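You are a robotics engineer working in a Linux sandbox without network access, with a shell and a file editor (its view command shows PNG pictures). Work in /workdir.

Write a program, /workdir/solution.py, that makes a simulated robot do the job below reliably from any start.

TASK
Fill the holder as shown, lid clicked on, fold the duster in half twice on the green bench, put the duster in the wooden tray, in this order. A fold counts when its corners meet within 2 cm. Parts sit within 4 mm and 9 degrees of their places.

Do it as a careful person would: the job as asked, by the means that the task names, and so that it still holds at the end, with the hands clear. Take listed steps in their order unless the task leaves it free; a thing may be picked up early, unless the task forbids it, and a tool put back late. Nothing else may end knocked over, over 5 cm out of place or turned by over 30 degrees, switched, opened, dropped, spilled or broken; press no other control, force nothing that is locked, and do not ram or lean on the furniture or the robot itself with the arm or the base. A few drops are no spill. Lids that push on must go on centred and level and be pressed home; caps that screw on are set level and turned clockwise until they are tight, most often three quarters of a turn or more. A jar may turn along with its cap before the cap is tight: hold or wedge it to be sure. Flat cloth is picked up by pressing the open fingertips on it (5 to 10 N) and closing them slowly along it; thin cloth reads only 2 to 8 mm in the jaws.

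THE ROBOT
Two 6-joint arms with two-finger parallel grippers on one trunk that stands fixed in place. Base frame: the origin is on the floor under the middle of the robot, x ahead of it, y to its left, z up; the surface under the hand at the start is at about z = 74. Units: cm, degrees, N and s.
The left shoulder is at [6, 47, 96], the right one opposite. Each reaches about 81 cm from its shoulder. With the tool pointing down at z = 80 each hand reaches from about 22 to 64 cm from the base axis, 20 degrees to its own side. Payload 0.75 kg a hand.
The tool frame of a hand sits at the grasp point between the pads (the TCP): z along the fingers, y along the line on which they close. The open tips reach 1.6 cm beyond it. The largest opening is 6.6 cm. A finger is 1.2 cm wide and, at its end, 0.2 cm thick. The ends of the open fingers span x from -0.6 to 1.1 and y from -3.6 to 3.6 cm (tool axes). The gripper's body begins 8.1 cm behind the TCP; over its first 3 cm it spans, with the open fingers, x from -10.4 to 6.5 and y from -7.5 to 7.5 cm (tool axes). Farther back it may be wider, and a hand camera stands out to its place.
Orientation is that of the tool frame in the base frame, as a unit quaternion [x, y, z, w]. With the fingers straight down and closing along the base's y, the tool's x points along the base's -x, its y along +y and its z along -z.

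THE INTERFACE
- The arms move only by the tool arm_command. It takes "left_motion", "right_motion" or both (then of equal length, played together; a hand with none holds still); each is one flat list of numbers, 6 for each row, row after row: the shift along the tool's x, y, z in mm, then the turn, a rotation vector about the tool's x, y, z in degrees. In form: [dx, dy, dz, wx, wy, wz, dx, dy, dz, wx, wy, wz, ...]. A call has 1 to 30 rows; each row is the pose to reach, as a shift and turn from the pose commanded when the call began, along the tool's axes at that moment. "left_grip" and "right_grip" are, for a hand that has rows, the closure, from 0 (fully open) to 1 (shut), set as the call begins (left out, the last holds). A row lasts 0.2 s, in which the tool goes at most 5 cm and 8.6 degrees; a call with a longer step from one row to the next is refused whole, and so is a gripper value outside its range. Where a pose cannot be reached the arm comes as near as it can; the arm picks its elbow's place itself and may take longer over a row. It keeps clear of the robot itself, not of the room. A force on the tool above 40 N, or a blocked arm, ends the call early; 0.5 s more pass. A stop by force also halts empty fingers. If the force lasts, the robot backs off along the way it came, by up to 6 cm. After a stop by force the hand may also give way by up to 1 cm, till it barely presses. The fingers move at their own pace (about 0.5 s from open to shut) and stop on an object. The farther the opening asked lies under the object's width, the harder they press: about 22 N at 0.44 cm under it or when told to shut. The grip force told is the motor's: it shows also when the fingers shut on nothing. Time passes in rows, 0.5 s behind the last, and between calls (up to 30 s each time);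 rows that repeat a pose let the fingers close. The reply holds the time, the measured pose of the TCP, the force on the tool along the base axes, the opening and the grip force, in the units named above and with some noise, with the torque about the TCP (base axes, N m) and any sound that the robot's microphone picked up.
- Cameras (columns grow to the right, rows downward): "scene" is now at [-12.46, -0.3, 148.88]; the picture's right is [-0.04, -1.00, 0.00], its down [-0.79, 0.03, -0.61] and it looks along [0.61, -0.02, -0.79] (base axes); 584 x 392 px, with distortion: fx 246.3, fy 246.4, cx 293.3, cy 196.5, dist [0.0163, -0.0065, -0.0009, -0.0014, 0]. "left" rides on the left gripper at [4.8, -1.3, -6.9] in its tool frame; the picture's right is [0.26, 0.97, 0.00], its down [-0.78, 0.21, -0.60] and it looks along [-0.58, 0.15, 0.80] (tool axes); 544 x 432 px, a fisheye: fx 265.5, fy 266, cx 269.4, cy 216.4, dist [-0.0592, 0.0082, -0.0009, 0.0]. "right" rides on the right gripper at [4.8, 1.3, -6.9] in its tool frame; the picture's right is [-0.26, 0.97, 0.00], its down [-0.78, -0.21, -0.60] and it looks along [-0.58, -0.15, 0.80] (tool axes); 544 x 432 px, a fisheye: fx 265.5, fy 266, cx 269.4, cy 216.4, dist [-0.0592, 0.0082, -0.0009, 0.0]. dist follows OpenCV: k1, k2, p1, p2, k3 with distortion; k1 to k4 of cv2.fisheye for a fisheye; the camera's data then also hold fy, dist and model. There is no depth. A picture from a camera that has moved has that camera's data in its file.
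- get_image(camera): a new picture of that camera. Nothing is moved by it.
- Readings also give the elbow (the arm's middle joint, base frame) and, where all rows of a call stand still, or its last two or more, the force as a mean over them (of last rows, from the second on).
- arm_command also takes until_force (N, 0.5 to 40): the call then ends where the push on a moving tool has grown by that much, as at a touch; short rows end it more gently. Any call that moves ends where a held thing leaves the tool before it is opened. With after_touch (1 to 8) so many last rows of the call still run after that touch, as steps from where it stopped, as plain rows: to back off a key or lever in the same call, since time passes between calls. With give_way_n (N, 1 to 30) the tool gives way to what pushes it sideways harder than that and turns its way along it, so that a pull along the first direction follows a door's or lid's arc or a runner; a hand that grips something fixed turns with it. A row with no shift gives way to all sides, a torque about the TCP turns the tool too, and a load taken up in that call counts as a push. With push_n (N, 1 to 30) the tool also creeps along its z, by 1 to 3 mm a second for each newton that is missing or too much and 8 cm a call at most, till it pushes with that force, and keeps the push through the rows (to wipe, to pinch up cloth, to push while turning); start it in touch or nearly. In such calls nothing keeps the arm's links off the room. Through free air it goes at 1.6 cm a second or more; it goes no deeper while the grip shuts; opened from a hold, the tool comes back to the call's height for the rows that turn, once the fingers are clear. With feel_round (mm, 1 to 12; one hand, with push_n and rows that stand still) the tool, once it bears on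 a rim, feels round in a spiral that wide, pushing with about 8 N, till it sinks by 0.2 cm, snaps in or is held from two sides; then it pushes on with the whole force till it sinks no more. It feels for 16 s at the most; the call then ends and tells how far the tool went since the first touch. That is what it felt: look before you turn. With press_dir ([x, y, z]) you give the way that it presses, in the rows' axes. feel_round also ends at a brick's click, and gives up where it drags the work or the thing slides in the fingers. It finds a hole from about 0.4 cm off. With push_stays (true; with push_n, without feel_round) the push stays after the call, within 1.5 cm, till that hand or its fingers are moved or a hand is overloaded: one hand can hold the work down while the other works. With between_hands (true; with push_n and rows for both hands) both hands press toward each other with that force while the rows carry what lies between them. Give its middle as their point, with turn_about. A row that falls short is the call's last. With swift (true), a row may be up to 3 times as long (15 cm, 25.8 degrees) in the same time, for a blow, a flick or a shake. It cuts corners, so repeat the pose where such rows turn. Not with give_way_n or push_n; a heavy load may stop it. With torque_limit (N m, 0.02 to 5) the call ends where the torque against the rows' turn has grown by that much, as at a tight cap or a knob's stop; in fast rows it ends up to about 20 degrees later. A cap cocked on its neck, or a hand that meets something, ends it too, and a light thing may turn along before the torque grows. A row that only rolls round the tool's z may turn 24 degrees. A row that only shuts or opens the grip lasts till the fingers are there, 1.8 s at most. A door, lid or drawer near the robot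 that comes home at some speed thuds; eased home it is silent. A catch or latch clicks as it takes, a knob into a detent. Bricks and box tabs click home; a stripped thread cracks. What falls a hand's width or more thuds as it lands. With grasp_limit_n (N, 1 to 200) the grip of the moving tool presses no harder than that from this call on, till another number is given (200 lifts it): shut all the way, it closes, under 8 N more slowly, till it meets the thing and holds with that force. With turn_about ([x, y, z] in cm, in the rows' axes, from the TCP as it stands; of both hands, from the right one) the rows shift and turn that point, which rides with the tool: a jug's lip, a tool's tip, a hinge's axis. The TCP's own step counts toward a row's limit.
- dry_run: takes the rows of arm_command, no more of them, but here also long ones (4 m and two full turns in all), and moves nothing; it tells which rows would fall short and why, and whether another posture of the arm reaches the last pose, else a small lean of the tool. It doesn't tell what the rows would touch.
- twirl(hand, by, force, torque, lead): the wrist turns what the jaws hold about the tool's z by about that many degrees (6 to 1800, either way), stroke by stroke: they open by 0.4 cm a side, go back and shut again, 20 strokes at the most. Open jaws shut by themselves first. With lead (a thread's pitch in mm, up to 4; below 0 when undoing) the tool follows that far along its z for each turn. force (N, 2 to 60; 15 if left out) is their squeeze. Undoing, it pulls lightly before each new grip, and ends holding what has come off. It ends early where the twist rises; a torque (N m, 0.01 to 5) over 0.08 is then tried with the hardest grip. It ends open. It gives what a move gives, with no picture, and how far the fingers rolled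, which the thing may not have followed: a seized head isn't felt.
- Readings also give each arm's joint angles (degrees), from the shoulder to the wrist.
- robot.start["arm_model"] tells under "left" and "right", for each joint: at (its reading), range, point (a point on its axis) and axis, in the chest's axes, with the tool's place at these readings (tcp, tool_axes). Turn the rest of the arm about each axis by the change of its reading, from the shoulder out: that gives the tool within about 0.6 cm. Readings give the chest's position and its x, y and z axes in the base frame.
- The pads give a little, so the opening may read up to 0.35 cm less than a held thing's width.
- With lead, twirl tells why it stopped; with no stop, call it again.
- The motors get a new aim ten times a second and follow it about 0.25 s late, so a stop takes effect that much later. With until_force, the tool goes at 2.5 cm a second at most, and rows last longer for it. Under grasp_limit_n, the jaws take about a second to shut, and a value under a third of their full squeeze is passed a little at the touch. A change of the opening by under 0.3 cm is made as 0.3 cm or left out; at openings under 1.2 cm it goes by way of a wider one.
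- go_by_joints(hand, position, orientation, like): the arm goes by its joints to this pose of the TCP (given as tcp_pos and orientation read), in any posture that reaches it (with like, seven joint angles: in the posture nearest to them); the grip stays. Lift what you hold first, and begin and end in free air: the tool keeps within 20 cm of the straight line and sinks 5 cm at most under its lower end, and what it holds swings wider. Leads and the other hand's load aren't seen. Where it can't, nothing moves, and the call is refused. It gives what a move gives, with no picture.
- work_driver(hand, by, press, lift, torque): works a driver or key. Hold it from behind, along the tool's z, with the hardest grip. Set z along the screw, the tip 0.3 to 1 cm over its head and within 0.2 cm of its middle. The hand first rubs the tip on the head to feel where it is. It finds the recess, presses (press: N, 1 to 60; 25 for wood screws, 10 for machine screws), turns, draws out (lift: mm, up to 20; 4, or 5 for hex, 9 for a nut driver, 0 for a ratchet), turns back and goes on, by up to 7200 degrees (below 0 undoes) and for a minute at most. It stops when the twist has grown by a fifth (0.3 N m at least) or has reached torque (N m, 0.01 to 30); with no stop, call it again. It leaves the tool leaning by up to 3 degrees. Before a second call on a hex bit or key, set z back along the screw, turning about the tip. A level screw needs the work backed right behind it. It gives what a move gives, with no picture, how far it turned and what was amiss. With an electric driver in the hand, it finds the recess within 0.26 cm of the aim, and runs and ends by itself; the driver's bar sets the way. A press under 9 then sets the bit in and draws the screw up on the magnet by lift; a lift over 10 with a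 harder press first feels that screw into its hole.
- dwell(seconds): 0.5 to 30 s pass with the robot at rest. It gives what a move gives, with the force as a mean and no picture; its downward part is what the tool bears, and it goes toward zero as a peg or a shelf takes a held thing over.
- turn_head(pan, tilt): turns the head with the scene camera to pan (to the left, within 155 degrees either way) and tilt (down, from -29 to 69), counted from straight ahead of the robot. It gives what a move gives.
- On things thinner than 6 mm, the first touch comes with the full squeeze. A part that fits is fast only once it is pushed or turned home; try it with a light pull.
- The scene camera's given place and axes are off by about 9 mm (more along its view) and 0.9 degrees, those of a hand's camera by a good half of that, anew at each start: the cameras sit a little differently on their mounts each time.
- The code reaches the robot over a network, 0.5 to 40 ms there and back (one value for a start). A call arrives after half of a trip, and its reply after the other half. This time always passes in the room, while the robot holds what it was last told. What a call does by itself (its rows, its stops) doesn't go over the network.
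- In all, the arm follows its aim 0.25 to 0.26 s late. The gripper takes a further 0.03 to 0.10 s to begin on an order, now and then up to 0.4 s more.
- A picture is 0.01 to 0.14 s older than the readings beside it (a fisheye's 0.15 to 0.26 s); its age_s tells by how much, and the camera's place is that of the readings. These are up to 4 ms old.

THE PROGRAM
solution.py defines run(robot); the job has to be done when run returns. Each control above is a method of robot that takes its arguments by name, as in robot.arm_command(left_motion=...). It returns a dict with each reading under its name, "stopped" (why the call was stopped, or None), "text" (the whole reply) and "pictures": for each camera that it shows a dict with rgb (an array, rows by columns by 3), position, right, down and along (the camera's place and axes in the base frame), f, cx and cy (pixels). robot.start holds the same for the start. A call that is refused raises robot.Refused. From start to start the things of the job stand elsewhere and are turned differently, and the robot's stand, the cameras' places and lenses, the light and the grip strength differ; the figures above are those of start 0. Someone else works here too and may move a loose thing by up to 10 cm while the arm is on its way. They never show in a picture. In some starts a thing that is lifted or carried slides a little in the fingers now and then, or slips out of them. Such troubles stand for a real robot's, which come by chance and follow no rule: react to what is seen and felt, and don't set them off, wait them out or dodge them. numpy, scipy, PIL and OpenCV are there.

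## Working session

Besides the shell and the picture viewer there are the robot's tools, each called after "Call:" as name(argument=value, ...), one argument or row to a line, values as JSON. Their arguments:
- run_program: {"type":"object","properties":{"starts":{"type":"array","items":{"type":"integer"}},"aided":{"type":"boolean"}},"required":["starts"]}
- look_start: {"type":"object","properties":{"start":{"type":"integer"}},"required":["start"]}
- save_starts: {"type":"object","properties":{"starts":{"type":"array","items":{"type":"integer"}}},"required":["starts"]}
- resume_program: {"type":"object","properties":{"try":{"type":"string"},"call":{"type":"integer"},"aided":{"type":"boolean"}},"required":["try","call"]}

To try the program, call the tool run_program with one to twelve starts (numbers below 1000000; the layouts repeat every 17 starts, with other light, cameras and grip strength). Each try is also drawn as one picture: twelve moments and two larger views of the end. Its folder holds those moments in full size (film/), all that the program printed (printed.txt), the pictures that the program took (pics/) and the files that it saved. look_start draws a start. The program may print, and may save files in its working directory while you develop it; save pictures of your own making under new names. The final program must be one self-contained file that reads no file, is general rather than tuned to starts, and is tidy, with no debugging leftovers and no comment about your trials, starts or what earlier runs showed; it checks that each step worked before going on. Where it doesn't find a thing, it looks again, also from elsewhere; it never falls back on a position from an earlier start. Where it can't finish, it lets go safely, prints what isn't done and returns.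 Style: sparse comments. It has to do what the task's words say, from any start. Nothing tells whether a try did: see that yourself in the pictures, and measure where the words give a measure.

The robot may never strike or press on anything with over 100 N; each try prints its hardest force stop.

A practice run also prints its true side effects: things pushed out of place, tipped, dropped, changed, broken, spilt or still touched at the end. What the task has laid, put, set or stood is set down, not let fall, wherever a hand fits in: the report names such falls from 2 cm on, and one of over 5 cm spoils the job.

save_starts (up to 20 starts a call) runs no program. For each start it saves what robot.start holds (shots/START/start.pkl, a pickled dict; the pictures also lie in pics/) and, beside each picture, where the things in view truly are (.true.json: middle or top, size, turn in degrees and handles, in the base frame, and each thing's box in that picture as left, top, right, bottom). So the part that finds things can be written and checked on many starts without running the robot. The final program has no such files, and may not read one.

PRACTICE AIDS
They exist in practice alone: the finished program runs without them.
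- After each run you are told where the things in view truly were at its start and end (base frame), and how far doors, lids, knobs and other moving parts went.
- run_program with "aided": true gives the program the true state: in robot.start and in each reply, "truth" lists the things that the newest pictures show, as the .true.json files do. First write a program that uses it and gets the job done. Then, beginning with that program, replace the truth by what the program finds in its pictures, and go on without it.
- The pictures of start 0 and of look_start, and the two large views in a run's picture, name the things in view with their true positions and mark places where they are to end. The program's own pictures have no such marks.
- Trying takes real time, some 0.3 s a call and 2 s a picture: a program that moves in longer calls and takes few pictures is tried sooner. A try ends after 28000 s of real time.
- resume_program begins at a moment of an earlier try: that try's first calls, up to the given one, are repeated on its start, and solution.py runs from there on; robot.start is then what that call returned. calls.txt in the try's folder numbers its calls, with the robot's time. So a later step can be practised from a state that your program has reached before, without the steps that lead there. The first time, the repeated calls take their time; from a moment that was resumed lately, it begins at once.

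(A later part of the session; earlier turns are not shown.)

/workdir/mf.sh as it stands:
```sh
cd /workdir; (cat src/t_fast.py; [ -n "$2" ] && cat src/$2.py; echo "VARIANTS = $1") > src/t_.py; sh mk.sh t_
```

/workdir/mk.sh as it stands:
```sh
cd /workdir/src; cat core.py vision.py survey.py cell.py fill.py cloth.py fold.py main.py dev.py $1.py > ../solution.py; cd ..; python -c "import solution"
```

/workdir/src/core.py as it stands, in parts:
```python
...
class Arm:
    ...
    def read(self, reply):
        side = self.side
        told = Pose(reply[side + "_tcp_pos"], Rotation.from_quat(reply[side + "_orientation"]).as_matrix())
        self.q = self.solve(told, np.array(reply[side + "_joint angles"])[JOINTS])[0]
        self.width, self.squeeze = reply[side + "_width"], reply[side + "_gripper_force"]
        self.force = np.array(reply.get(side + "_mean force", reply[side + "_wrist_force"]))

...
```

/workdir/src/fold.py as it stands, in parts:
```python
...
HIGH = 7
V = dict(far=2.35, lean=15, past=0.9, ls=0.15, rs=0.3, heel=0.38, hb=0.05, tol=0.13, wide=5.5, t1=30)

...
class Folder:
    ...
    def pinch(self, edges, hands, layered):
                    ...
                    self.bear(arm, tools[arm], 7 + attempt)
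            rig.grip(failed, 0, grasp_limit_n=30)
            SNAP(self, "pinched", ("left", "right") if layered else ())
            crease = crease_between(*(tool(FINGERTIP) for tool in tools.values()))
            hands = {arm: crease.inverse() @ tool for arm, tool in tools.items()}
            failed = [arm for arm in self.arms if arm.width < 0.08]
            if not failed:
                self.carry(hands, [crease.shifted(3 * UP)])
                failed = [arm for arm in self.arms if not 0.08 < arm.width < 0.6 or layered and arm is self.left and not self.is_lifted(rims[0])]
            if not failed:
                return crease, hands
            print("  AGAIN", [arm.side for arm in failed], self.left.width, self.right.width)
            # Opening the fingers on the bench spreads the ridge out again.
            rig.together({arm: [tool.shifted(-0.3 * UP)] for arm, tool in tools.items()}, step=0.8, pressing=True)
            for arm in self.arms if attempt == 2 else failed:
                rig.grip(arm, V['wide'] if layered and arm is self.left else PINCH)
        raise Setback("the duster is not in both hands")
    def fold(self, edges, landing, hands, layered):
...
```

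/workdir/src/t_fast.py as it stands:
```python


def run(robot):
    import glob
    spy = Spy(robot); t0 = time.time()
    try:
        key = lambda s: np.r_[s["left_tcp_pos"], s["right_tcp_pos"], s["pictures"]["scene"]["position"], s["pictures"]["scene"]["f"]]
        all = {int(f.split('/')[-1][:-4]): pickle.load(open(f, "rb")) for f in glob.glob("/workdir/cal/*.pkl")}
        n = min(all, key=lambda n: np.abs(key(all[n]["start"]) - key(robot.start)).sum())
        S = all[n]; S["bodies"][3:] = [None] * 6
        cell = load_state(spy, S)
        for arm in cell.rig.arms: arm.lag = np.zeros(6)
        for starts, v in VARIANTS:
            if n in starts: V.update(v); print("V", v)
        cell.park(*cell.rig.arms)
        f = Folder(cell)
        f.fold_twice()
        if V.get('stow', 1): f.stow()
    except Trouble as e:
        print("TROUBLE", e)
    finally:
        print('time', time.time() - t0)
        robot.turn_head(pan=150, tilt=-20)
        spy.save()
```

```bash
cd /workdir && cat src/cloth.py && cat src/cell.py
```

```text
# ---------------------------------------------------------------- the duster

FINGERTIP = np.array([0.3, 0.0, TIP])
HEEL = np.array([0.78, 0.0, TIP])
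STIFFNESS = 700.0
YELLOWNESS = np.float32([-0.6, 1, 0])


class Outline:
    """The duster's border as one view shows it, taken as lying at the height z."""

    def __init__(self, view, others, known=None, z=BENCH + 0.15, brink=0.0):
        spacing = 0.125 if known else 0.25
        xs, ys = np.arange(12, 90, spacing), np.arange(-76, 42, spacing)
        grid = np.dstack([*np.meshgrid(xs, ys), np.full((len(ys), len(xs)), z)])
        pixels = view.project(grid)
        seen = sample(view.free & (1 - covered(view, others)), pixels, cv2.INTER_NEAREST) * (xs > brink)
        warm, yellow = (seen * sample(tone, pixels) for tone in (view.tones[..., 0], view.tones @ YELLOWNESS))
        if known:
            hull = cv2.convexHull(((known.points[:, :2] - (xs[0], ys[0])) / spacing).astype(np.int32))
            inside = cv2.fillConvexPoly(np.zeros_like(seen), hull, 1)
            sure = seen & cv2.erode(inside, np.ones((33, 33), np.uint8)) > 0
            # Glare bleaches the yellow, but the duster stays redder than the bench and less red than wood.
            own = max(np.median(warm[sure]) if sure.any() else 0, 0.12)
            mask = (warm > 0.5 * own) & (warm < 1.25 * own) & (yellow + 0.6 * warm > -0.02) | (warm > 0.5 * own) & (yellow > 0.2)
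            mask &= cv2.dilate(inside, np.ones((49, 49), np.uint8)) > 0
        else:
            sure = (yellow > 0.27) & (sample(view.likeness("yellow"), pixels) > 0.5)
            mask = (yellow > 0.15) | (yellow > 0.07) & (sample(view.likeness("sheen"), pixels) > 0.5)
        mask = cv2.morphologyEx(mask.astype(np.uint8), cv2.MORPH_OPEN, np.ones((5, 5) if known else (3, 3), np.uint8))
        count, labels = cv2.connectedComponents(mask)
        votes = np.bincount(labels[sure & (mask > 0)], minlength=count)
        if votes.max() * spacing ** 2 < 15:
            raise Setback("the duster is not to be seen")
        mask = (votes > (0.02 if known else 0.99) * votes.max())[labels].astype(np.uint8)
        contours = cv2.findContours(mask, cv2.RETR_EXTERNAL, cv2.CHAIN_APPROX_NONE)[0]
        columns, rows = np.vstack(contours)[:, 0].T
        self.points = grid[rows, columns] * (1, 1, 0) + BENCH * UP
        self.clear = cv2.erode(seen, np.ones((7, 7), np.uint8))[rows, columns] > 0
        self.area = sum(cv2.contourArea(contour) for contour in contours) * spacing ** 2
        centre, _, angle = cv2.minAreaRect(self.points[:, :2].astype(np.float32))
        local = standing(*centre, wrap(angle, 90)).inverse()(self.points)
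        # Near left, near right, far right, far left.
        self.corners = self.points[[np.argmax(local @ (x, y, 0)) for x, y in ((-1, 1), (-1, -1), (1, -1), (1, 1))]]

    def box(self):
        """The corners, squared up along the far edge; that is a fold line, and straight."""
        a, b = self.corners[2:]
        frame = standing(*(a + b)[:2] / 2, heading(b - a) - 90)
        xs, ys, _ = frame.inverse()(self.points).T
        near = (np.abs(xs) < 2) & (np.abs(ys) < 0.35 * np.linalg.norm(b - a))
        frame = frame @ Pose(R=turn([0, 0, -np.degrees(np.polyfit(ys[near], xs[near], 1)[0])]))
        xs, ys, _ = frame.inverse()(self.corners).T
        return frame(np.c_[(xs + xs[[1, 0, 3, 2]]) / 2, (ys + ys[::-1]) / 2, np.zeros(4)])

    def lies_within(self, other):
        """Whether all that shows of the duster lies inside the other outline."""
        hull = cv2.convexHull(other.points[:, :2].astype(np.float32))
        return np.mean([cv2.pointPolygonTest(hull, (x, y), True) < -1.0 for x, y, _ in self.points[::3]]) < 0.03

    def crossing(self, origin, way, width=1.5):
        """Where a ray from a point inside leaves the border for good; None where that is hidden."""
        rays = self.points - origin
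        along = rays @ way
        near = (np.abs(np.cross(rays, way)[:, 2]) < width) & (along > 0)
        if near.any():
            near &= self.clear & (along > along[near].max() - 1.5)
        return origin + way * np.median(along[near]) if near.sum() > 3 else None


def layer_edges(view, frame, places, reach=4.0):
    """How far along the frame's x the lower and the upper layer begin, at these places along its y."""
    step = 0.05
    xs, ys = np.arange(-1.5, 3.5, step), np.arange(-reach, reach + 0.01, 0.1)
    pixels = view.project(frame(np.dstack([*np.meshgrid(xs, ys), np.full((len(ys), len(xs)), 0.1)])))
    warm = sample(view.tones[..., 0], pixels)
    lower = xs[np.argmax((warm > 0.5 * np.median(warm[:, -20:])) & (xs >= xs[warm[:, xs < 0.5].argmin(1), None]), 1)]
    lower = np.polyval(np.polyfit(ys, lower, int(reach)), ys)
    # The upper layer's edge shows as a thin dark line.
    light = np.log(sample(view.lens["rgb"][..., :2].astype(np.float32).sum(2), pixels) + 20)
    dark = np.minimum(np.roll(light, 4, 1), np.roll(light, -4, 1)) - light
    dark[(xs < lower[:, None] + 0.3) | (xs > xs[-5])] = 0
    lines = [x + slope * ys for x in xs[20:-15] for slope in np.arange(-0.14, 0.15, 0.02)]
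    scores = [dark[np.arange(len(ys)), np.clip(np.searchsorted(xs, line), 0, len(xs) - 1)].mean() for line in lines]
    upper = lines[np.argmax(scores)] if max(scores) > 0.022 else lower
    return np.interp(places, ys, lower), np.interp(places, ys, upper)


def bench_edge(view):
    """How far ahead the bench begins."""
    xs, ys = np.arange(12, 45, 0.25), np.arange(-20, 16)
    green = sample(view.likeness("green yellow"), view.project(np.dstack([*np.meshgrid(xs, ys), np.full((len(ys), len(xs)), BENCH)])))
    return xs[np.argmax(np.cumsum((0.5 - green).mean(0)))]


def fingertips(spot, R):
    return Pose(spot - R @ FINGERTIP, R)


# ---------------------------------------------------------------- the bench and what stands on it

HEADROOM = 89.5


def lattice(xs, ys, zs, spacing=1.1):
    axes = [np.linspace(low, high, 1 + int(np.ceil((high - low) / spacing))) for low, high in (xs, ys)]
    return np.array(np.meshgrid(*axes, zs)).reshape(3, -1).T


def hand_points(width):
    """Points over the gripper, its camera and the wrist, in the tool frame."""
    levels = [row[2] for row in FINGER][::-1]
    xs, ys = (np.array([row[i] for row in FINGER])[::-1] for i in (0, 1))
    finger = np.array([[x, y + width / 2, z] for z in np.arange(TIP, -6.6, -0.68)
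                       for x in np.linspace(*(np.interp(z, levels, column) for column in xs.T), 4)
                       for y in (np.interp(z, levels, column) for column in ys.T)])
    rail, lens = lattice((-1.8, 1.9), (-7.7, 7.7), [-7.1, -9.9]), lattice((4, 6.5), (-3, 3), [-6.6])
    bracket, box = lattice((-3.6, -2.5), (-2.6, 2.6), [-8.1]), lattice((-10.8, -5), (-2.7, 2.7), [-9.3])
    return np.vstack([finger, finger * (1, -1, 1), rail, lens, bracket, box, lattice((-11.5, 4), (-3, 3), [-12, -18], 3)])


def off_trunk(points):
    return np.maximum(points[:, 0] - 18, points[:, 2] - 83.5).min()


def lying(part, spot, yaw, tilt=90):
    """The part over spot, tipped with its top toward yaw."""
    R = turn([0, 0, yaw]) @ turn([0, tilt, 0])
    middle = part.radius * abs(R[2, 0]) + part.height / 2 * abs(R[2, 2])
    return Pose(spot + middle * UP - part.height / 2 * R[:, 2], R)


def is_lying(pose):
    return pose.R[2, 2] < 0.7


class Cell:
    """What the robot knows of the bench, and the moves that keep clear of it."""

    def __init__(self, robot):
        self.robot = robot
        self.rig = Rig(robot)
        self.holder, self.tray, self.leaflet = Holder(), Tray(), Leaflet()
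        self.parts = make_parts()
        self.seated = []
        self.survey = None

    def bodies(self, *without):
        return [body for body in (self.holder, self.tray, self.leaflet, *self.parts)
                if body.pose is not None and body not in without]

    def clutter(self):
        return self.bodies(self.holder, self.tray, self.leaflet)

    def look(self, arm=None):
        camera = arm.side if arm else "scene"
        view = View(self.robot.get_image(camera=camera)["pictures"][camera], arm)
        if self.survey and not arm:
            view.pose = self.survey.head_pose(view)
        return view

    def clearance(self, poses, points, *without):
        spots = np.concatenate([pose(points) for pose in poses])
        gaps = [body.depth_outside(body.pose.inverse()(spots)).min() for body in self.bodies(*without)]
        return min([off_trunk(spots)] + gaps)

    def leg(self, arm, q, goal, points, load, floor):
        """A joint path from q up, across and down, at the lowest height over floor that clears everything."""
        start = arm.forward(q + arm.offsets)
        for height in np.arange(max(floor, min(start.p[2], goal.p[2])), 108, 1.0):
            up, over = (pose.at_height(max(height, pose.p[2])) for pose in (start, goal))
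            first, last = arm.posture(up, q) if height > start.p[2] else q, arm.posture(over)
            if first is None or last is None:
                continue
            poses = [arm.forward(first + (last - first) * s + arm.offsets) for s in np.linspace(0, 1, 33)]
            far, spin = 32 * np.max([a.gap(b) for a, b in zip(poses, poses[1:])], 0)
            n = int(np.ceil(max(far / 3.5, spin / 6.5, np.abs(last - first).max() / 6, 1)))
            low = min(pose(points)[:, 2].min() for pose in poses)
            if low > max(BENCH + 1.2, floor - 3.5) and self.clearance(poses, points, load) > 1.3:
                rise = arm.joint_path(line(start, up), q) if height > start.p[2] + 0.3 else []
                fall = arm.joint_path(line(over, goal), last) if height > goal.p[2] + 0.3 else []
                return rise + [first + (last - first) * i / n for i in range(n + 1)] + fall

    def route(self, arm, goal, load, floor):
        """The direct way to goal, else one by a place nearer to the shoulder, where the arm can rise higher."""
        points = hand_points(arm.width)
        if load:
            points = np.r_[points, load.held(load.solid())]
        path = self.leg(arm, arm.q, goal, points, load, floor)
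        for end, yaw in [(end, yaw) for yaw in (0, 35, -35, 70, -70) for end in (goal, arm.pose)]:
            if path:
                return path
            via = end.shifted(11 * turn([0, 0, yaw]) @ unit((arm.shoulder - end.p) * (1, 1, 0)))
            if arm.posture(via) is not None and self.clearance(line(via.at_height(100), via, 1.5), points, load) > 1.3:
                first = self.leg(arm, arm.q, via, points, load, floor)
                second = first and self.leg(arm, first[-1], goal, points, load, floor)
                path = second and first + second
        raise NoWay(f"the {arm.side} hand has no clear way to {goal.p.round(1)}")

    def travel(self, arm, goal, load=None, floor=HEADROOM, **options):
        return self.rig.play({arm: self.route(arm, goal, load, floor)}, **options)

    def carry(self, arm, goal, load):
        """Takes the load to goal slowly and low, round the other things rather than over them."""
        points, last = np.r_[hand_points(arm.width), load.held(load.solid())], arm.posture(goal)
        shares, ways = np.linspace(0, 1, 21), []
        for bulge in (0, 5, -5, 10, -10, 15, -15) if last is not None else ():
            aside = bulge * unit(np.cross(UP, goal.p - arm.pose.p))
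            poses = [arm.forward(arm.q + (last - arm.q) * s + arm.offsets).shifted(np.sin(np.pi * s) * aside) for s in shares]
            heights = np.array([self.lowest(pose, points, load) for pose in poses])
            heights = maximum_filter1d(np.maximum(heights, np.r_[arm.pose.p[2], 0 * shares[2:], goal.p[2]]), 3)
            places = np.array([pose.p for pose in poses])
            astray = np.maximum(0, 28 - places[:, 0]) + np.maximum(0, places[:, 1] - self.holder.pose.p[1] - 24)
            ways.append(((heights + 3 * astray).mean() + 0.08 * abs(bulge), [pose.at_height(z) for pose, z in zip(poses, heights)]))
        for cost, way in sorted(ways, key=lambda pair: pair[0])[:3]:
            with suppress(NoWay):
                print("  carry", [round(c, 1) for c, _ in ways], (np.array([pose.p[2] for pose in way[::2]]) - arm.pose.p[2] + 1.5).round())
                return self.rig.follow(arm, way + [goal], step=1.6)
        return self.rig.play({arm: self.route(arm, goal, load, 0)})

    def lowest(self, pose, points, load):
        """The least height at which the tool and its load are clear of everything."""
        z = pose.p[2] + BENCH + 1.5 - pose(points)[:, 2].min()
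        while z < 105 and self.clearance([pose.at_height(z)], points, load) < 1.5:
            z += 1.0
        return z

    def vantage(self, arm, spot, yaw=0.0, lean=0.0):
        """Moves to the nearest free pose to the one given, and takes a picture there."""
        back = unit((arm.shoulder - spot) * (1, 1, 0))
        for retreat in (0, 2, -2, 4, -4, 6, -6, 9, -9, 12, 16, 20):
            pose = Pose(spot + retreat * back, downward(yaw, lean))
            if arm.spans([pose], 1.5) and arm.posture(pose) is not None and self.clearance([pose], hand_points(OPEN)) > 2.5:
                with suppress(NoWay):
                    self.travel(arm, pose)
                    break
        return self.look(arm)

    def park(self, *arms):
        for arm in arms:
            self.travel(arm, Pose([30, 1.1 * arm.shoulder[1], 102], downward()))

    # ------------------------------------------------------------ first looks

    def find_fixture(self, body, view, xs, ys, yaws):
        others = self.bodies(body)
        score, pose = search(body, [view], xs, ys, [turn([0, 0, yaw]) for yaw in yaws], others=others)
        pose = search_near(body, [view], pose, 1.5, 0.5, range(-6, 7, 2), others)[1]
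        fits = [Fit(body, [view], pose, [2, 2, 1.5, 1, 1, 5], reaches) for reaches in ((8, 6, 4, 3, 2, 1.5), (4, 3, 2, 1.5))]
        fit = max(fits, key=lambda fit: fit.support)
        print(body.name, round(score, 2), round(fit.support, 2), fit.pose.p)
        if score > 0.1 and fit.support > 0.5:
            body.pose = standing(*view.on_plane(fit.pose.p, BENCH)[:2], heading(fit.pose.R[:, 0]))

    def review_tray(self, view):
        """Looks for the tray anew if the view doesn't show it where it stood."""
        tray, offsets = self.tray, np.arange(-12, 13, 1.5)
        support = Fit(tray, [view], tray.pose, [0.4] * 6, (3, 2, 1.5)).support
        print("  tray", support)
        if support < 0.45:
            self.find_fixture(tray, view, tray.pose.p[0] + offsets, tray.pose.p[1] + offsets, range(-45, 45, 9))

    def take_stock(self):
        rig = self.rig
        unsure = [arm for arm in rig.arms if not find_eye(View(self.robot.start["pictures"][arm.side], arm))]
        self.park(*rig.arms)
        for arm in unsure:
            find_eye(self.look(arm))
        self.survey = Survey(rig.arms)
        for pan, tilt in ((0, 48), (15, 42), (-15, 55)):
            rig.call("turn_head", pan=pan, tilt=tilt)
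            view = self.look()
            if self.holder.pose is None:
                self.find_fixture(self.holder, view, np.arange(30, 76), np.arange(-5, 66), range(-40, 41, 10))
            if self.tray.pose is None:
                self.find_fixture(self.tray, view, np.arange(28, 76, 1.5), np.arange(-72, 10, 1.5), range(-45, 45, 9))
            if self.leaflet.pose is None:
                self.find_fixture(self.leaflet, view, np.arange(45, 105, 1.5), np.arange(-10, 70, 2), range(-36, 37, 6))
            for landmark in self.bodies(self.leaflet):
                self.survey.sight(view, landmark)
            if self.holder.pose and self.tray.pose:
                return view
        raise Trouble("the holder or the tray is not to be seen")

    def calibrate(self, arm, own, other):
        """Learns the arm's errors from looks at its own landmark and at the other arm's."""
        views, seen = [], 0
        for landmark, stations in (own, other):
            for x, y, z, yaw, lean in stations:
                views.append(self.vantage(arm, landmark.pose.p + (x, y, z), yaw, lean))
                if self.survey.sight(views[-1], landmark, rough=seen < 3):
                    seen += 1
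                    self.survey.solve()
            if seen < 3:
                raise Trouble(f"the {arm.side} hand's camera can't make out the {landmark.name}")
        print(arm.side, seen, arm.offsets, self.survey.sizes.round(1))
        for view in views:
            view.refresh()
        return views

    # ------------------------------------------------------------ loose parts

    def refine(self, part, views, guess, rough=False, tilt=0.4):
        """How well the views bear out the part near guess, and its pose there (None if they don't)."""
        others = self.bodies(part, self.leaflet)
        fallen = is_lying(guess)
        spread = [0.5, 0.5, 0.17 + tilt / 14, tilt, tilt, 4 if fallen or part.symmetry else 0.01]
        yaws = (-8, -4, 0, 4, 8) if fallen and rough else (0,)
        score, pose = search_near(part, views, guess, 0.6, 0.15, yaws, [o for o in others if o in self.parts])
        yaws = range(-45, 45, 15) if part.symmetry and rough and not fallen else (0,)
        starts = [guess] + [spun(part, pose, yaw) for yaw in yaws]
        reaches = (8, 6, 5, 3, 2, 2) if tilt > 10 else (5, 3, 2, 2)
        fit = best_fit(Fit(part, views, start, spread, reaches, others, part.height / 2 * UP) for start in starts)
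        print("  refine", part.name, score, fit.support, fit.expected, fit.pose.p, fit.pose.R[:, 2] if fallen or tilt > 1 else heading(fit.pose.R[:, 0]))
        borne_out = score > 0 and fit.support > 0.4 and score + fit.support > 0.8 or score > -0.2 and fit.support > 0.6 and not rough
        return (score + fit.support, fit.pose) if borne_out else (0, None)

    def sightings(self, part, views):
        """Merits and poses of what could be the part: standing, tipped on something, or fallen over."""
        holder = self.holder
        x, y, _ = holder.pose.p
        spots = lattice((max(20, x - 40), x + 20), (y - 38, y + 34), [BENCH], 0.7)
        spots[holder.depth_outside(holder.pose.inverse()(spots + UP)) < 0, 2] += holder.height
        others = self.bodies(holder, self.leaflet)
        for other in others:
            spots = spots[other.depth_outside(other.pose.inverse()(spots + 0.6 * UP)) > 0.6 * part.radius]
        scores = appearance(part, np.eye(3), spots, views)[0]
        likeliest = Pose(spots[scores.argmax()])
        for _ in range(3):
            spot = spots[scores.argmax()]
            scores[np.linalg.norm(spots - spot, axis=1) < 4] = -1
            yield self.refine(part, views, Pose(spot), True)
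        yield self.refine(part, views, likeliest.shifted(0.5 * UP), True, 15)
        bare = np.mean([sample(view.ground * view.free, view.project(spots + part.radius * UP)) for view in views], 0)
        guesses = []
        for yaw, tilt in [(yaw, 90) for yaw in range(0, 360, 12)] + [(0, 180)] * (part.name == "tin"):
            pose = lying(part, 0, yaw, tilt)
            feet = spots[bare < 0.5] + pose.p
            scores = appearance(part, pose.R, feet, views, others)[0]
            guesses.append((-scores.max(), Pose(feet[scores.argmax()], pose.R)))
        for _, guess in sorted(guesses, key=lambda pair: pair[0])[:3] if part.height > part.radius else ():
            yield self.refine(part, views, guess, True, 6)

    def locate(self, part, views):
        """Looks for the part on the bench and on the holder, and tells whether it is sure of it."""
        best, found, part.pose = 0, None, None
        for merit, pose in self.sightings(part, views):
            if merit > best:
                best, found = merit, pose
            if best > 1.25:
                break
        if found and part.symmetry and is_lying(found) and part.last_seen is not None:
            # A stick's ends look alike; its foot is the one nearer to where it stood.
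            found = min(found, spun(part, found, 180), key=lambda pose: np.linalg.norm(pose.p - part.last_seen))
        if found:
            part.pose, part.last_seen = found, found.p
        return best > 1.1

    def missing(self, parts, view):
        """Those of the parts that ought to show in the view, but don't."""
        gone = []
        for part in parts:
            others = [other for other in self.bodies(part) if other in self.parts]
            share = appearance(part, part.pose.R, part.pose.p[None], [view], others)[1][0]
            score = search_near(part, [view], part.pose, 0.6, 0.3, others=others)[0]
            print("    review", part.name, share, score) if share > 0.3 and score < 0.3 else None
            if share > 0.4 and score < 0.0:
                gone.append(part)
        return gone
```

```bash
cd /workdir && cp src/fold.py src/fold_145.py && python - <<'E'
s=open('src/fold.py').read()
s=s.replace("V = dict(far=2.35, lean=15, past=0.9, ls=0.15, rs=0.3, heel=0.38, hb=0.05, tol=0.13, wide=5.5, t1=30)","V = dict(far=2.35, lean=15, past=0.9, ls=0.15, rs=0.5, heel=0.43, hb=0.07, tol=0.18, wide=5.5, t1=30)")
s=s.replace("if not 0.08 < arm.width < 0.6 or layered","if not 0.08 < arm.width < 0.9 or layered")
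open('src/fold.py','w').write(s)
E
sh mf.sh "[]"; cat src/core.py
```

```text
"""Fills the polish holder, folds the duster twice and lays it in the tray (cm, degrees, N)."""
import itertools
from contextlib import suppress
from functools import cache

import cv2
import numpy as np
from scipy.ndimage import maximum_filter1d
from scipy.spatial import cKDTree
from scipy.spatial.transform import Rotation

BENCH = 74.0
AHEAD, LEFT, UP = np.eye(3)
OPEN = 6.6
TIP = 1.65


class Trouble(Exception):
    """A step that could not be done."""


class Setback(Trouble):
    """A step that went wrong and is worth another try."""


class NoWay(Setback):
    """A move that the arm can't make; nothing has been moved."""


# ---------------------------------------------------------------- geometry

def turn(vector):
    return cv2.Rodrigues(np.radians(np.asarray(vector, float)))[0]


def turn_of(matrix):
    return Rotation.from_matrix(matrix).as_rotvec(degrees=True)


def unit(v):
    v = np.asarray(v, float)
    return v / (np.linalg.norm(v, axis=-1, keepdims=True) + 1e-12)


def heading(v):
    return float(np.degrees(np.arctan2(v[1], v[0])))


def wrap(angle, period=360.0):
    return (angle + period / 2) % period - period / 2


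class Pose:
    def __init__(self, p=(0, 0, 0), R=None):
        self.p = np.array(p, float)
        self.R = np.eye(3) if R is None else np.array(R, float)

    def __matmul__(self, other):
        return Pose(self(other.p), self.R @ other.R)

    def __call__(self, points):
        return np.asarray(points, float) @ self.R.T + self.p

    def inverse(self):
        return Pose(-self.R.T @ self.p, self.R.T)

    def shifted(self, shift):
        return Pose(self.p + shift, self.R)

    def at_height(self, z):
        return Pose([self.p[0], self.p[1], z], self.R)

    def nudged(self, x):
        return Pose(self.p + x[:3], turn(x[3:6]) @ self.R)

    def toward(self, other, share):
        spin = turn_of(other.R @ self.R.T)
        return Pose(self.p + share * (other.p - self.p), turn(share * spin) @ self.R)

    def gap(self, other):
        return np.linalg.norm(other.p - self.p), np.linalg.norm(turn_of(other.R @ self.R.T))


def standing(x, y, yaw=0.0, z=BENCH):
    return Pose([x, y, z], turn([0, 0, yaw]))


def downward(yaw=0.0, lean=0.0):
    """Tool axes with the fingers down, the camera facing yaw and the tips swung that way by lean."""
    return turn([0, 0, yaw]) @ turn([0, -lean, 0]) @ np.diag([-1.0, 1.0, -1.0])


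def line(a, b, step=3.0):
    far, spin = a.gap(b)
    n = int(max(1, np.ceil(far / step), np.ceil(spin / 5.5)))
    return [a.toward(b, (i + 1) / n) for i in range(n)]


# ---------------------------------------------------------------- arms

JOINTS = [0, 1, 3, 4, 5, 6]
DEAD_BAND = np.array([0.27, 0.63, 0.38, 0.04, 0.04, 0.28])
SAG = np.array([0.0, -0.27, 0.0, 0.0, 0.0, 0.0])


class Arm:
    """Kinematics of one arm, with the joint and camera offsets that calibration finds."""

    def __init__(self, start, side):
        model = start["arm_model"][side]
        chest = Pose(start["chest position"], np.array(start["chest axes"]).T)
        self.side = side
        self.zero = np.array(model["at"])[JOINTS]
        self.limits = np.array(model["range"])[JOINTS]
        self.points = chest(np.array(model["point"])[JOINTS])
        self.axes = unit(np.array(model["axis"])[JOINTS] @ chest.R.T)
        tool_axes = Rotation.from_matrix(np.array(model["tool_axes"]).T).as_matrix()
        self.tool = chest @ Pose(model["tcp"], tool_axes)
        self.shoulder = self.points[1]
        self.wrist = self.tool.inverse()(self.points[4])
        self.span = np.linalg.norm(np.diff(self.points[[1, 2, 4]], axis=0), axis=1).sum()
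        self.offsets = np.zeros(6)
        self.lag = np.zeros(6)
        self.read(start)
        self.mount = self.forward(self.q).inverse() @ camera_pose(start["pictures"][side])
        self.eye = self.mount

    def read(self, reply):
        side = self.side
        told = Pose(reply[side + "_tcp_pos"], Rotation.from_quat(reply[side + "_orientation"]).as_matrix())
        self.q = self.solve(told, np.array(reply[side + "_joint angles"])[JOINTS])[0]
        self.width, self.squeeze = reply[side + "_width"], reply[side + "_gripper_force"]
        self.force = np.array(reply.get(side + "_mean force", reply[side + "_wrist_force"]))

    def chain(self, q):
        frame, axes, points = Pose(), [], []
        for axis, point, angle in zip(self.axes, self.points, q - self.zero):
            axes.append(frame.R @ axis)
            points.append(frame(point))
            R = turn(axis * angle)
            frame = frame @ Pose(point - R @ point, R)
        return frame @ self.tool, np.array(axes), np.array(points)

    def forward(self, q):
        return self.chain(q)[0]

    def solve(self, goal, q):
        q = np.array(q, float)
        for _ in range(40):
            pose, axes, points = self.chain(q)
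            J = np.c_[np.cross(axes, pose.p - points), 10 * axes].T
            error = np.r_[goal.p - pose.p, 10 * np.radians(turn_of(goal.R @ pose.R.T))]
            if np.abs(error).max() < 2e-3:
                return q, True
            step = np.degrees(np.linalg.solve(J.T @ J + 0.02 * np.eye(6), J.T @ error))
            q += step * min(1.0, 20.0 / np.abs(step).max())
        return q, False

    @property
    def pose(self):
        return self.forward(self.q + self.offsets)

    def posture(self, pose, seed=None, easy=False):
        """Joint readings that put the tool at pose, or None; easy leaves room for corrections."""
        if not self.spans([pose], 0.0):
            return None
        if seed is None:
            waist = heading(pose.p - self.shoulder) - heading(self.tool.p - self.shoulder)
            seed = np.array([self.zero[0] + waist * self.axes[0][2], 25, 85, 0, 70, 0.0])
            seed[5] = wrap(turn_of(self.forward(seed).R.T @ pose.R)[2] * (self.axes[5] @ self.tool.R[:, 2]))
        q, found = self.solve(pose, seed + self.offsets)
        q = q - self.offsets
        spare = np.array([8, 4, 8, 12, 12, 12]) if easy else 1.5
        inside = (q > self.limits[:, 0] + spare).all() and (q < self.limits[:, 1] - spare).all()
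        return q if found and inside and q[2] > (26 if easy else 9) and q[4] > (18 if easy else 8) else None

    def spans(self, poses, spare=0.75):
        return all(np.linalg.norm(pose(self.wrist) - self.shoulder) < self.span - spare for pose in poses)

    def keeps_to(self, poses):
        """Whether the arm can go through the poses without changing its posture."""
        q = None
        for pose in poses:
            q = self.posture(pose, q)
            if q is None or np.abs(q - self.limits.mean(1))[-1] > np.ptp(self.limits[-1]) / 2 - 10:
                return False
        return True

    def joint_path(self, poses, q=None):
        path, q = [], self.q if q is None else q
        for pose in poses:
            q = self.posture(pose, q)
            if q is None:
                raise NoWay(f"the {self.side} hand can't reach {pose.p.round(1)}")
            path.append(q)
        return path

    def rows(self, path, settle):
        """Rows that lead each joint by its dead band, so that the tool itself follows the path."""
        last, lead, aims = self.q, np.zeros(6), []
        for q in path:
            lead = np.where(np.abs(q - last) > 0.02, np.sign(q - last) * DEAD_BAND, lead)
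            aims.append(q + lead)
            last = q
        if settle:
            aims += [aims[-1], aims[-1], last]
        return self.aiming(aims)

    def aiming(self, aims):
        base = self.forward(self.q + self.lag + SAG).inverse()
        steps = [base @ self.forward(aim + SAG) for aim in aims]
        self.aim = aims[-1]
        return [float(v) for s in steps for v in np.r_[10 * s.p, turn_of(s.R)]]


def camera_pose(picture):
    axes = np.array([picture["right"], picture["down"], picture["along"]]).T
    return Pose(picture["position"], Rotation.from_matrix(axes).as_matrix())


class Rig:
    def __init__(self, robot):
        self.robot = robot
        self.left, self.right = Arm(robot.start, "left"), Arm(robot.start, "right")
        self.arms = (self.left, self.right)
        self.heard = ""

    def call(self, control, **arguments):
        try:
            reply = getattr(self.robot, control)(**arguments)
        except self.robot.Refused as refusal:
            raise Trouble(f"{control} was refused: {refusal}")
        for arm in self.arms:
            arm.read(reply)
        self.heard += str(reply.get("heard") or "")
        return reply

    def play(self, paths, settle=True, pressing=False, **options):
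        """Runs joint paths of equal length; pressing keeps what the arms fell short as their lag."""
        count = len(next(iter(paths.values())))
        for first in range(0, count, 26):
            final = first + 26 >= count
            motions = {arm.side + "_motion": arm.rows(path[first:first + 26], settle and final)
                       for arm, path in paths.items()}
            before = {arm: arm.q for arm in paths}
            reply = self.call("arm_command", **motions, **options)
            for arm, path in paths.items():
                if reply["stopped"]:
                    arm.lag = np.clip(arm.q - before[arm], -DEAD_BAND, DEAD_BAND)
                elif pressing or not (settle and final):
                    arm.lag = arm.aim - arm.q
                else:
                    arm.lag = np.clip(0.4 * (arm.aim - arm.q), -0.2, 0.2)
            if reply["stopped"]:
                break
        return reply

    def aim(self, arm, aims):
        """Gives the motors these angles as they are, to press with."""
        reply = self.call("arm_command", **{arm.side + "_motion": arm.aiming(aims)})
        arm.lag = np.zeros(6) if reply["stopped"] else arm.aim - arm.q
        return reply

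    def follow(self, arm, poses, step=3.0, **options):
        path, last = [], arm.pose
        for pose in poses:
            path += line(last, pose, step)
            last = pose
        return self.play({arm: arm.joint_path(path)}, **options)

    def together(self, goals, step=1.5, **options):
        """Moves the hands through their lists of poses in step with each other."""
        paths = {arm: [arm.pose] for arm in goals}
        for poses in zip(*goals.values()):
            n = max(len(line(path[-1], pose, step)) for path, pose in zip(paths.values(), poses))
            for path, pose in zip(paths.values(), poses):
                path += [path[-1].toward(pose, (i + 1) / n) for i in range(n)]
        return self.play({arm: arm.joint_path(path[1:]) for arm, path in paths.items()}, **options)

    def go(self, arm, *poses, within=None, **options):
        before = arm.force
        reply = self.follow(arm, poses, **options)
        for _ in range(4 if within else 0):
            far, spin = arm.pose.gap(poses[-1])
            if reply["stopped"] or far + spin / 8 < within or np.linalg.norm(arm.force - before) > 8:
                break
            reply = self.follow(arm, poses[-1:])
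        return reply

    def grip(self, arms, width, **options):
        for arm in [arms] if isinstance(arms, Arm) else arms:
            options.update({arm.side + "_motion": [0.0] * 6, arm.side + "_grip": float(np.clip(1 - width / OPEN, 0, 1))})
        return self.call("arm_command", **options)

    def push(self, arm, force, rows, **options):
        """Bears straight down with that force while the rows stand still."""
        down = [float(v) for v in -UP @ arm.pose.R]
        reply = self.call("arm_command", **{arm.side + "_motion": [0.0] * 6 * rows}, push_n=force, press_dir=down, **options)
        arm.lag = np.zeros(6)
        return reply
```

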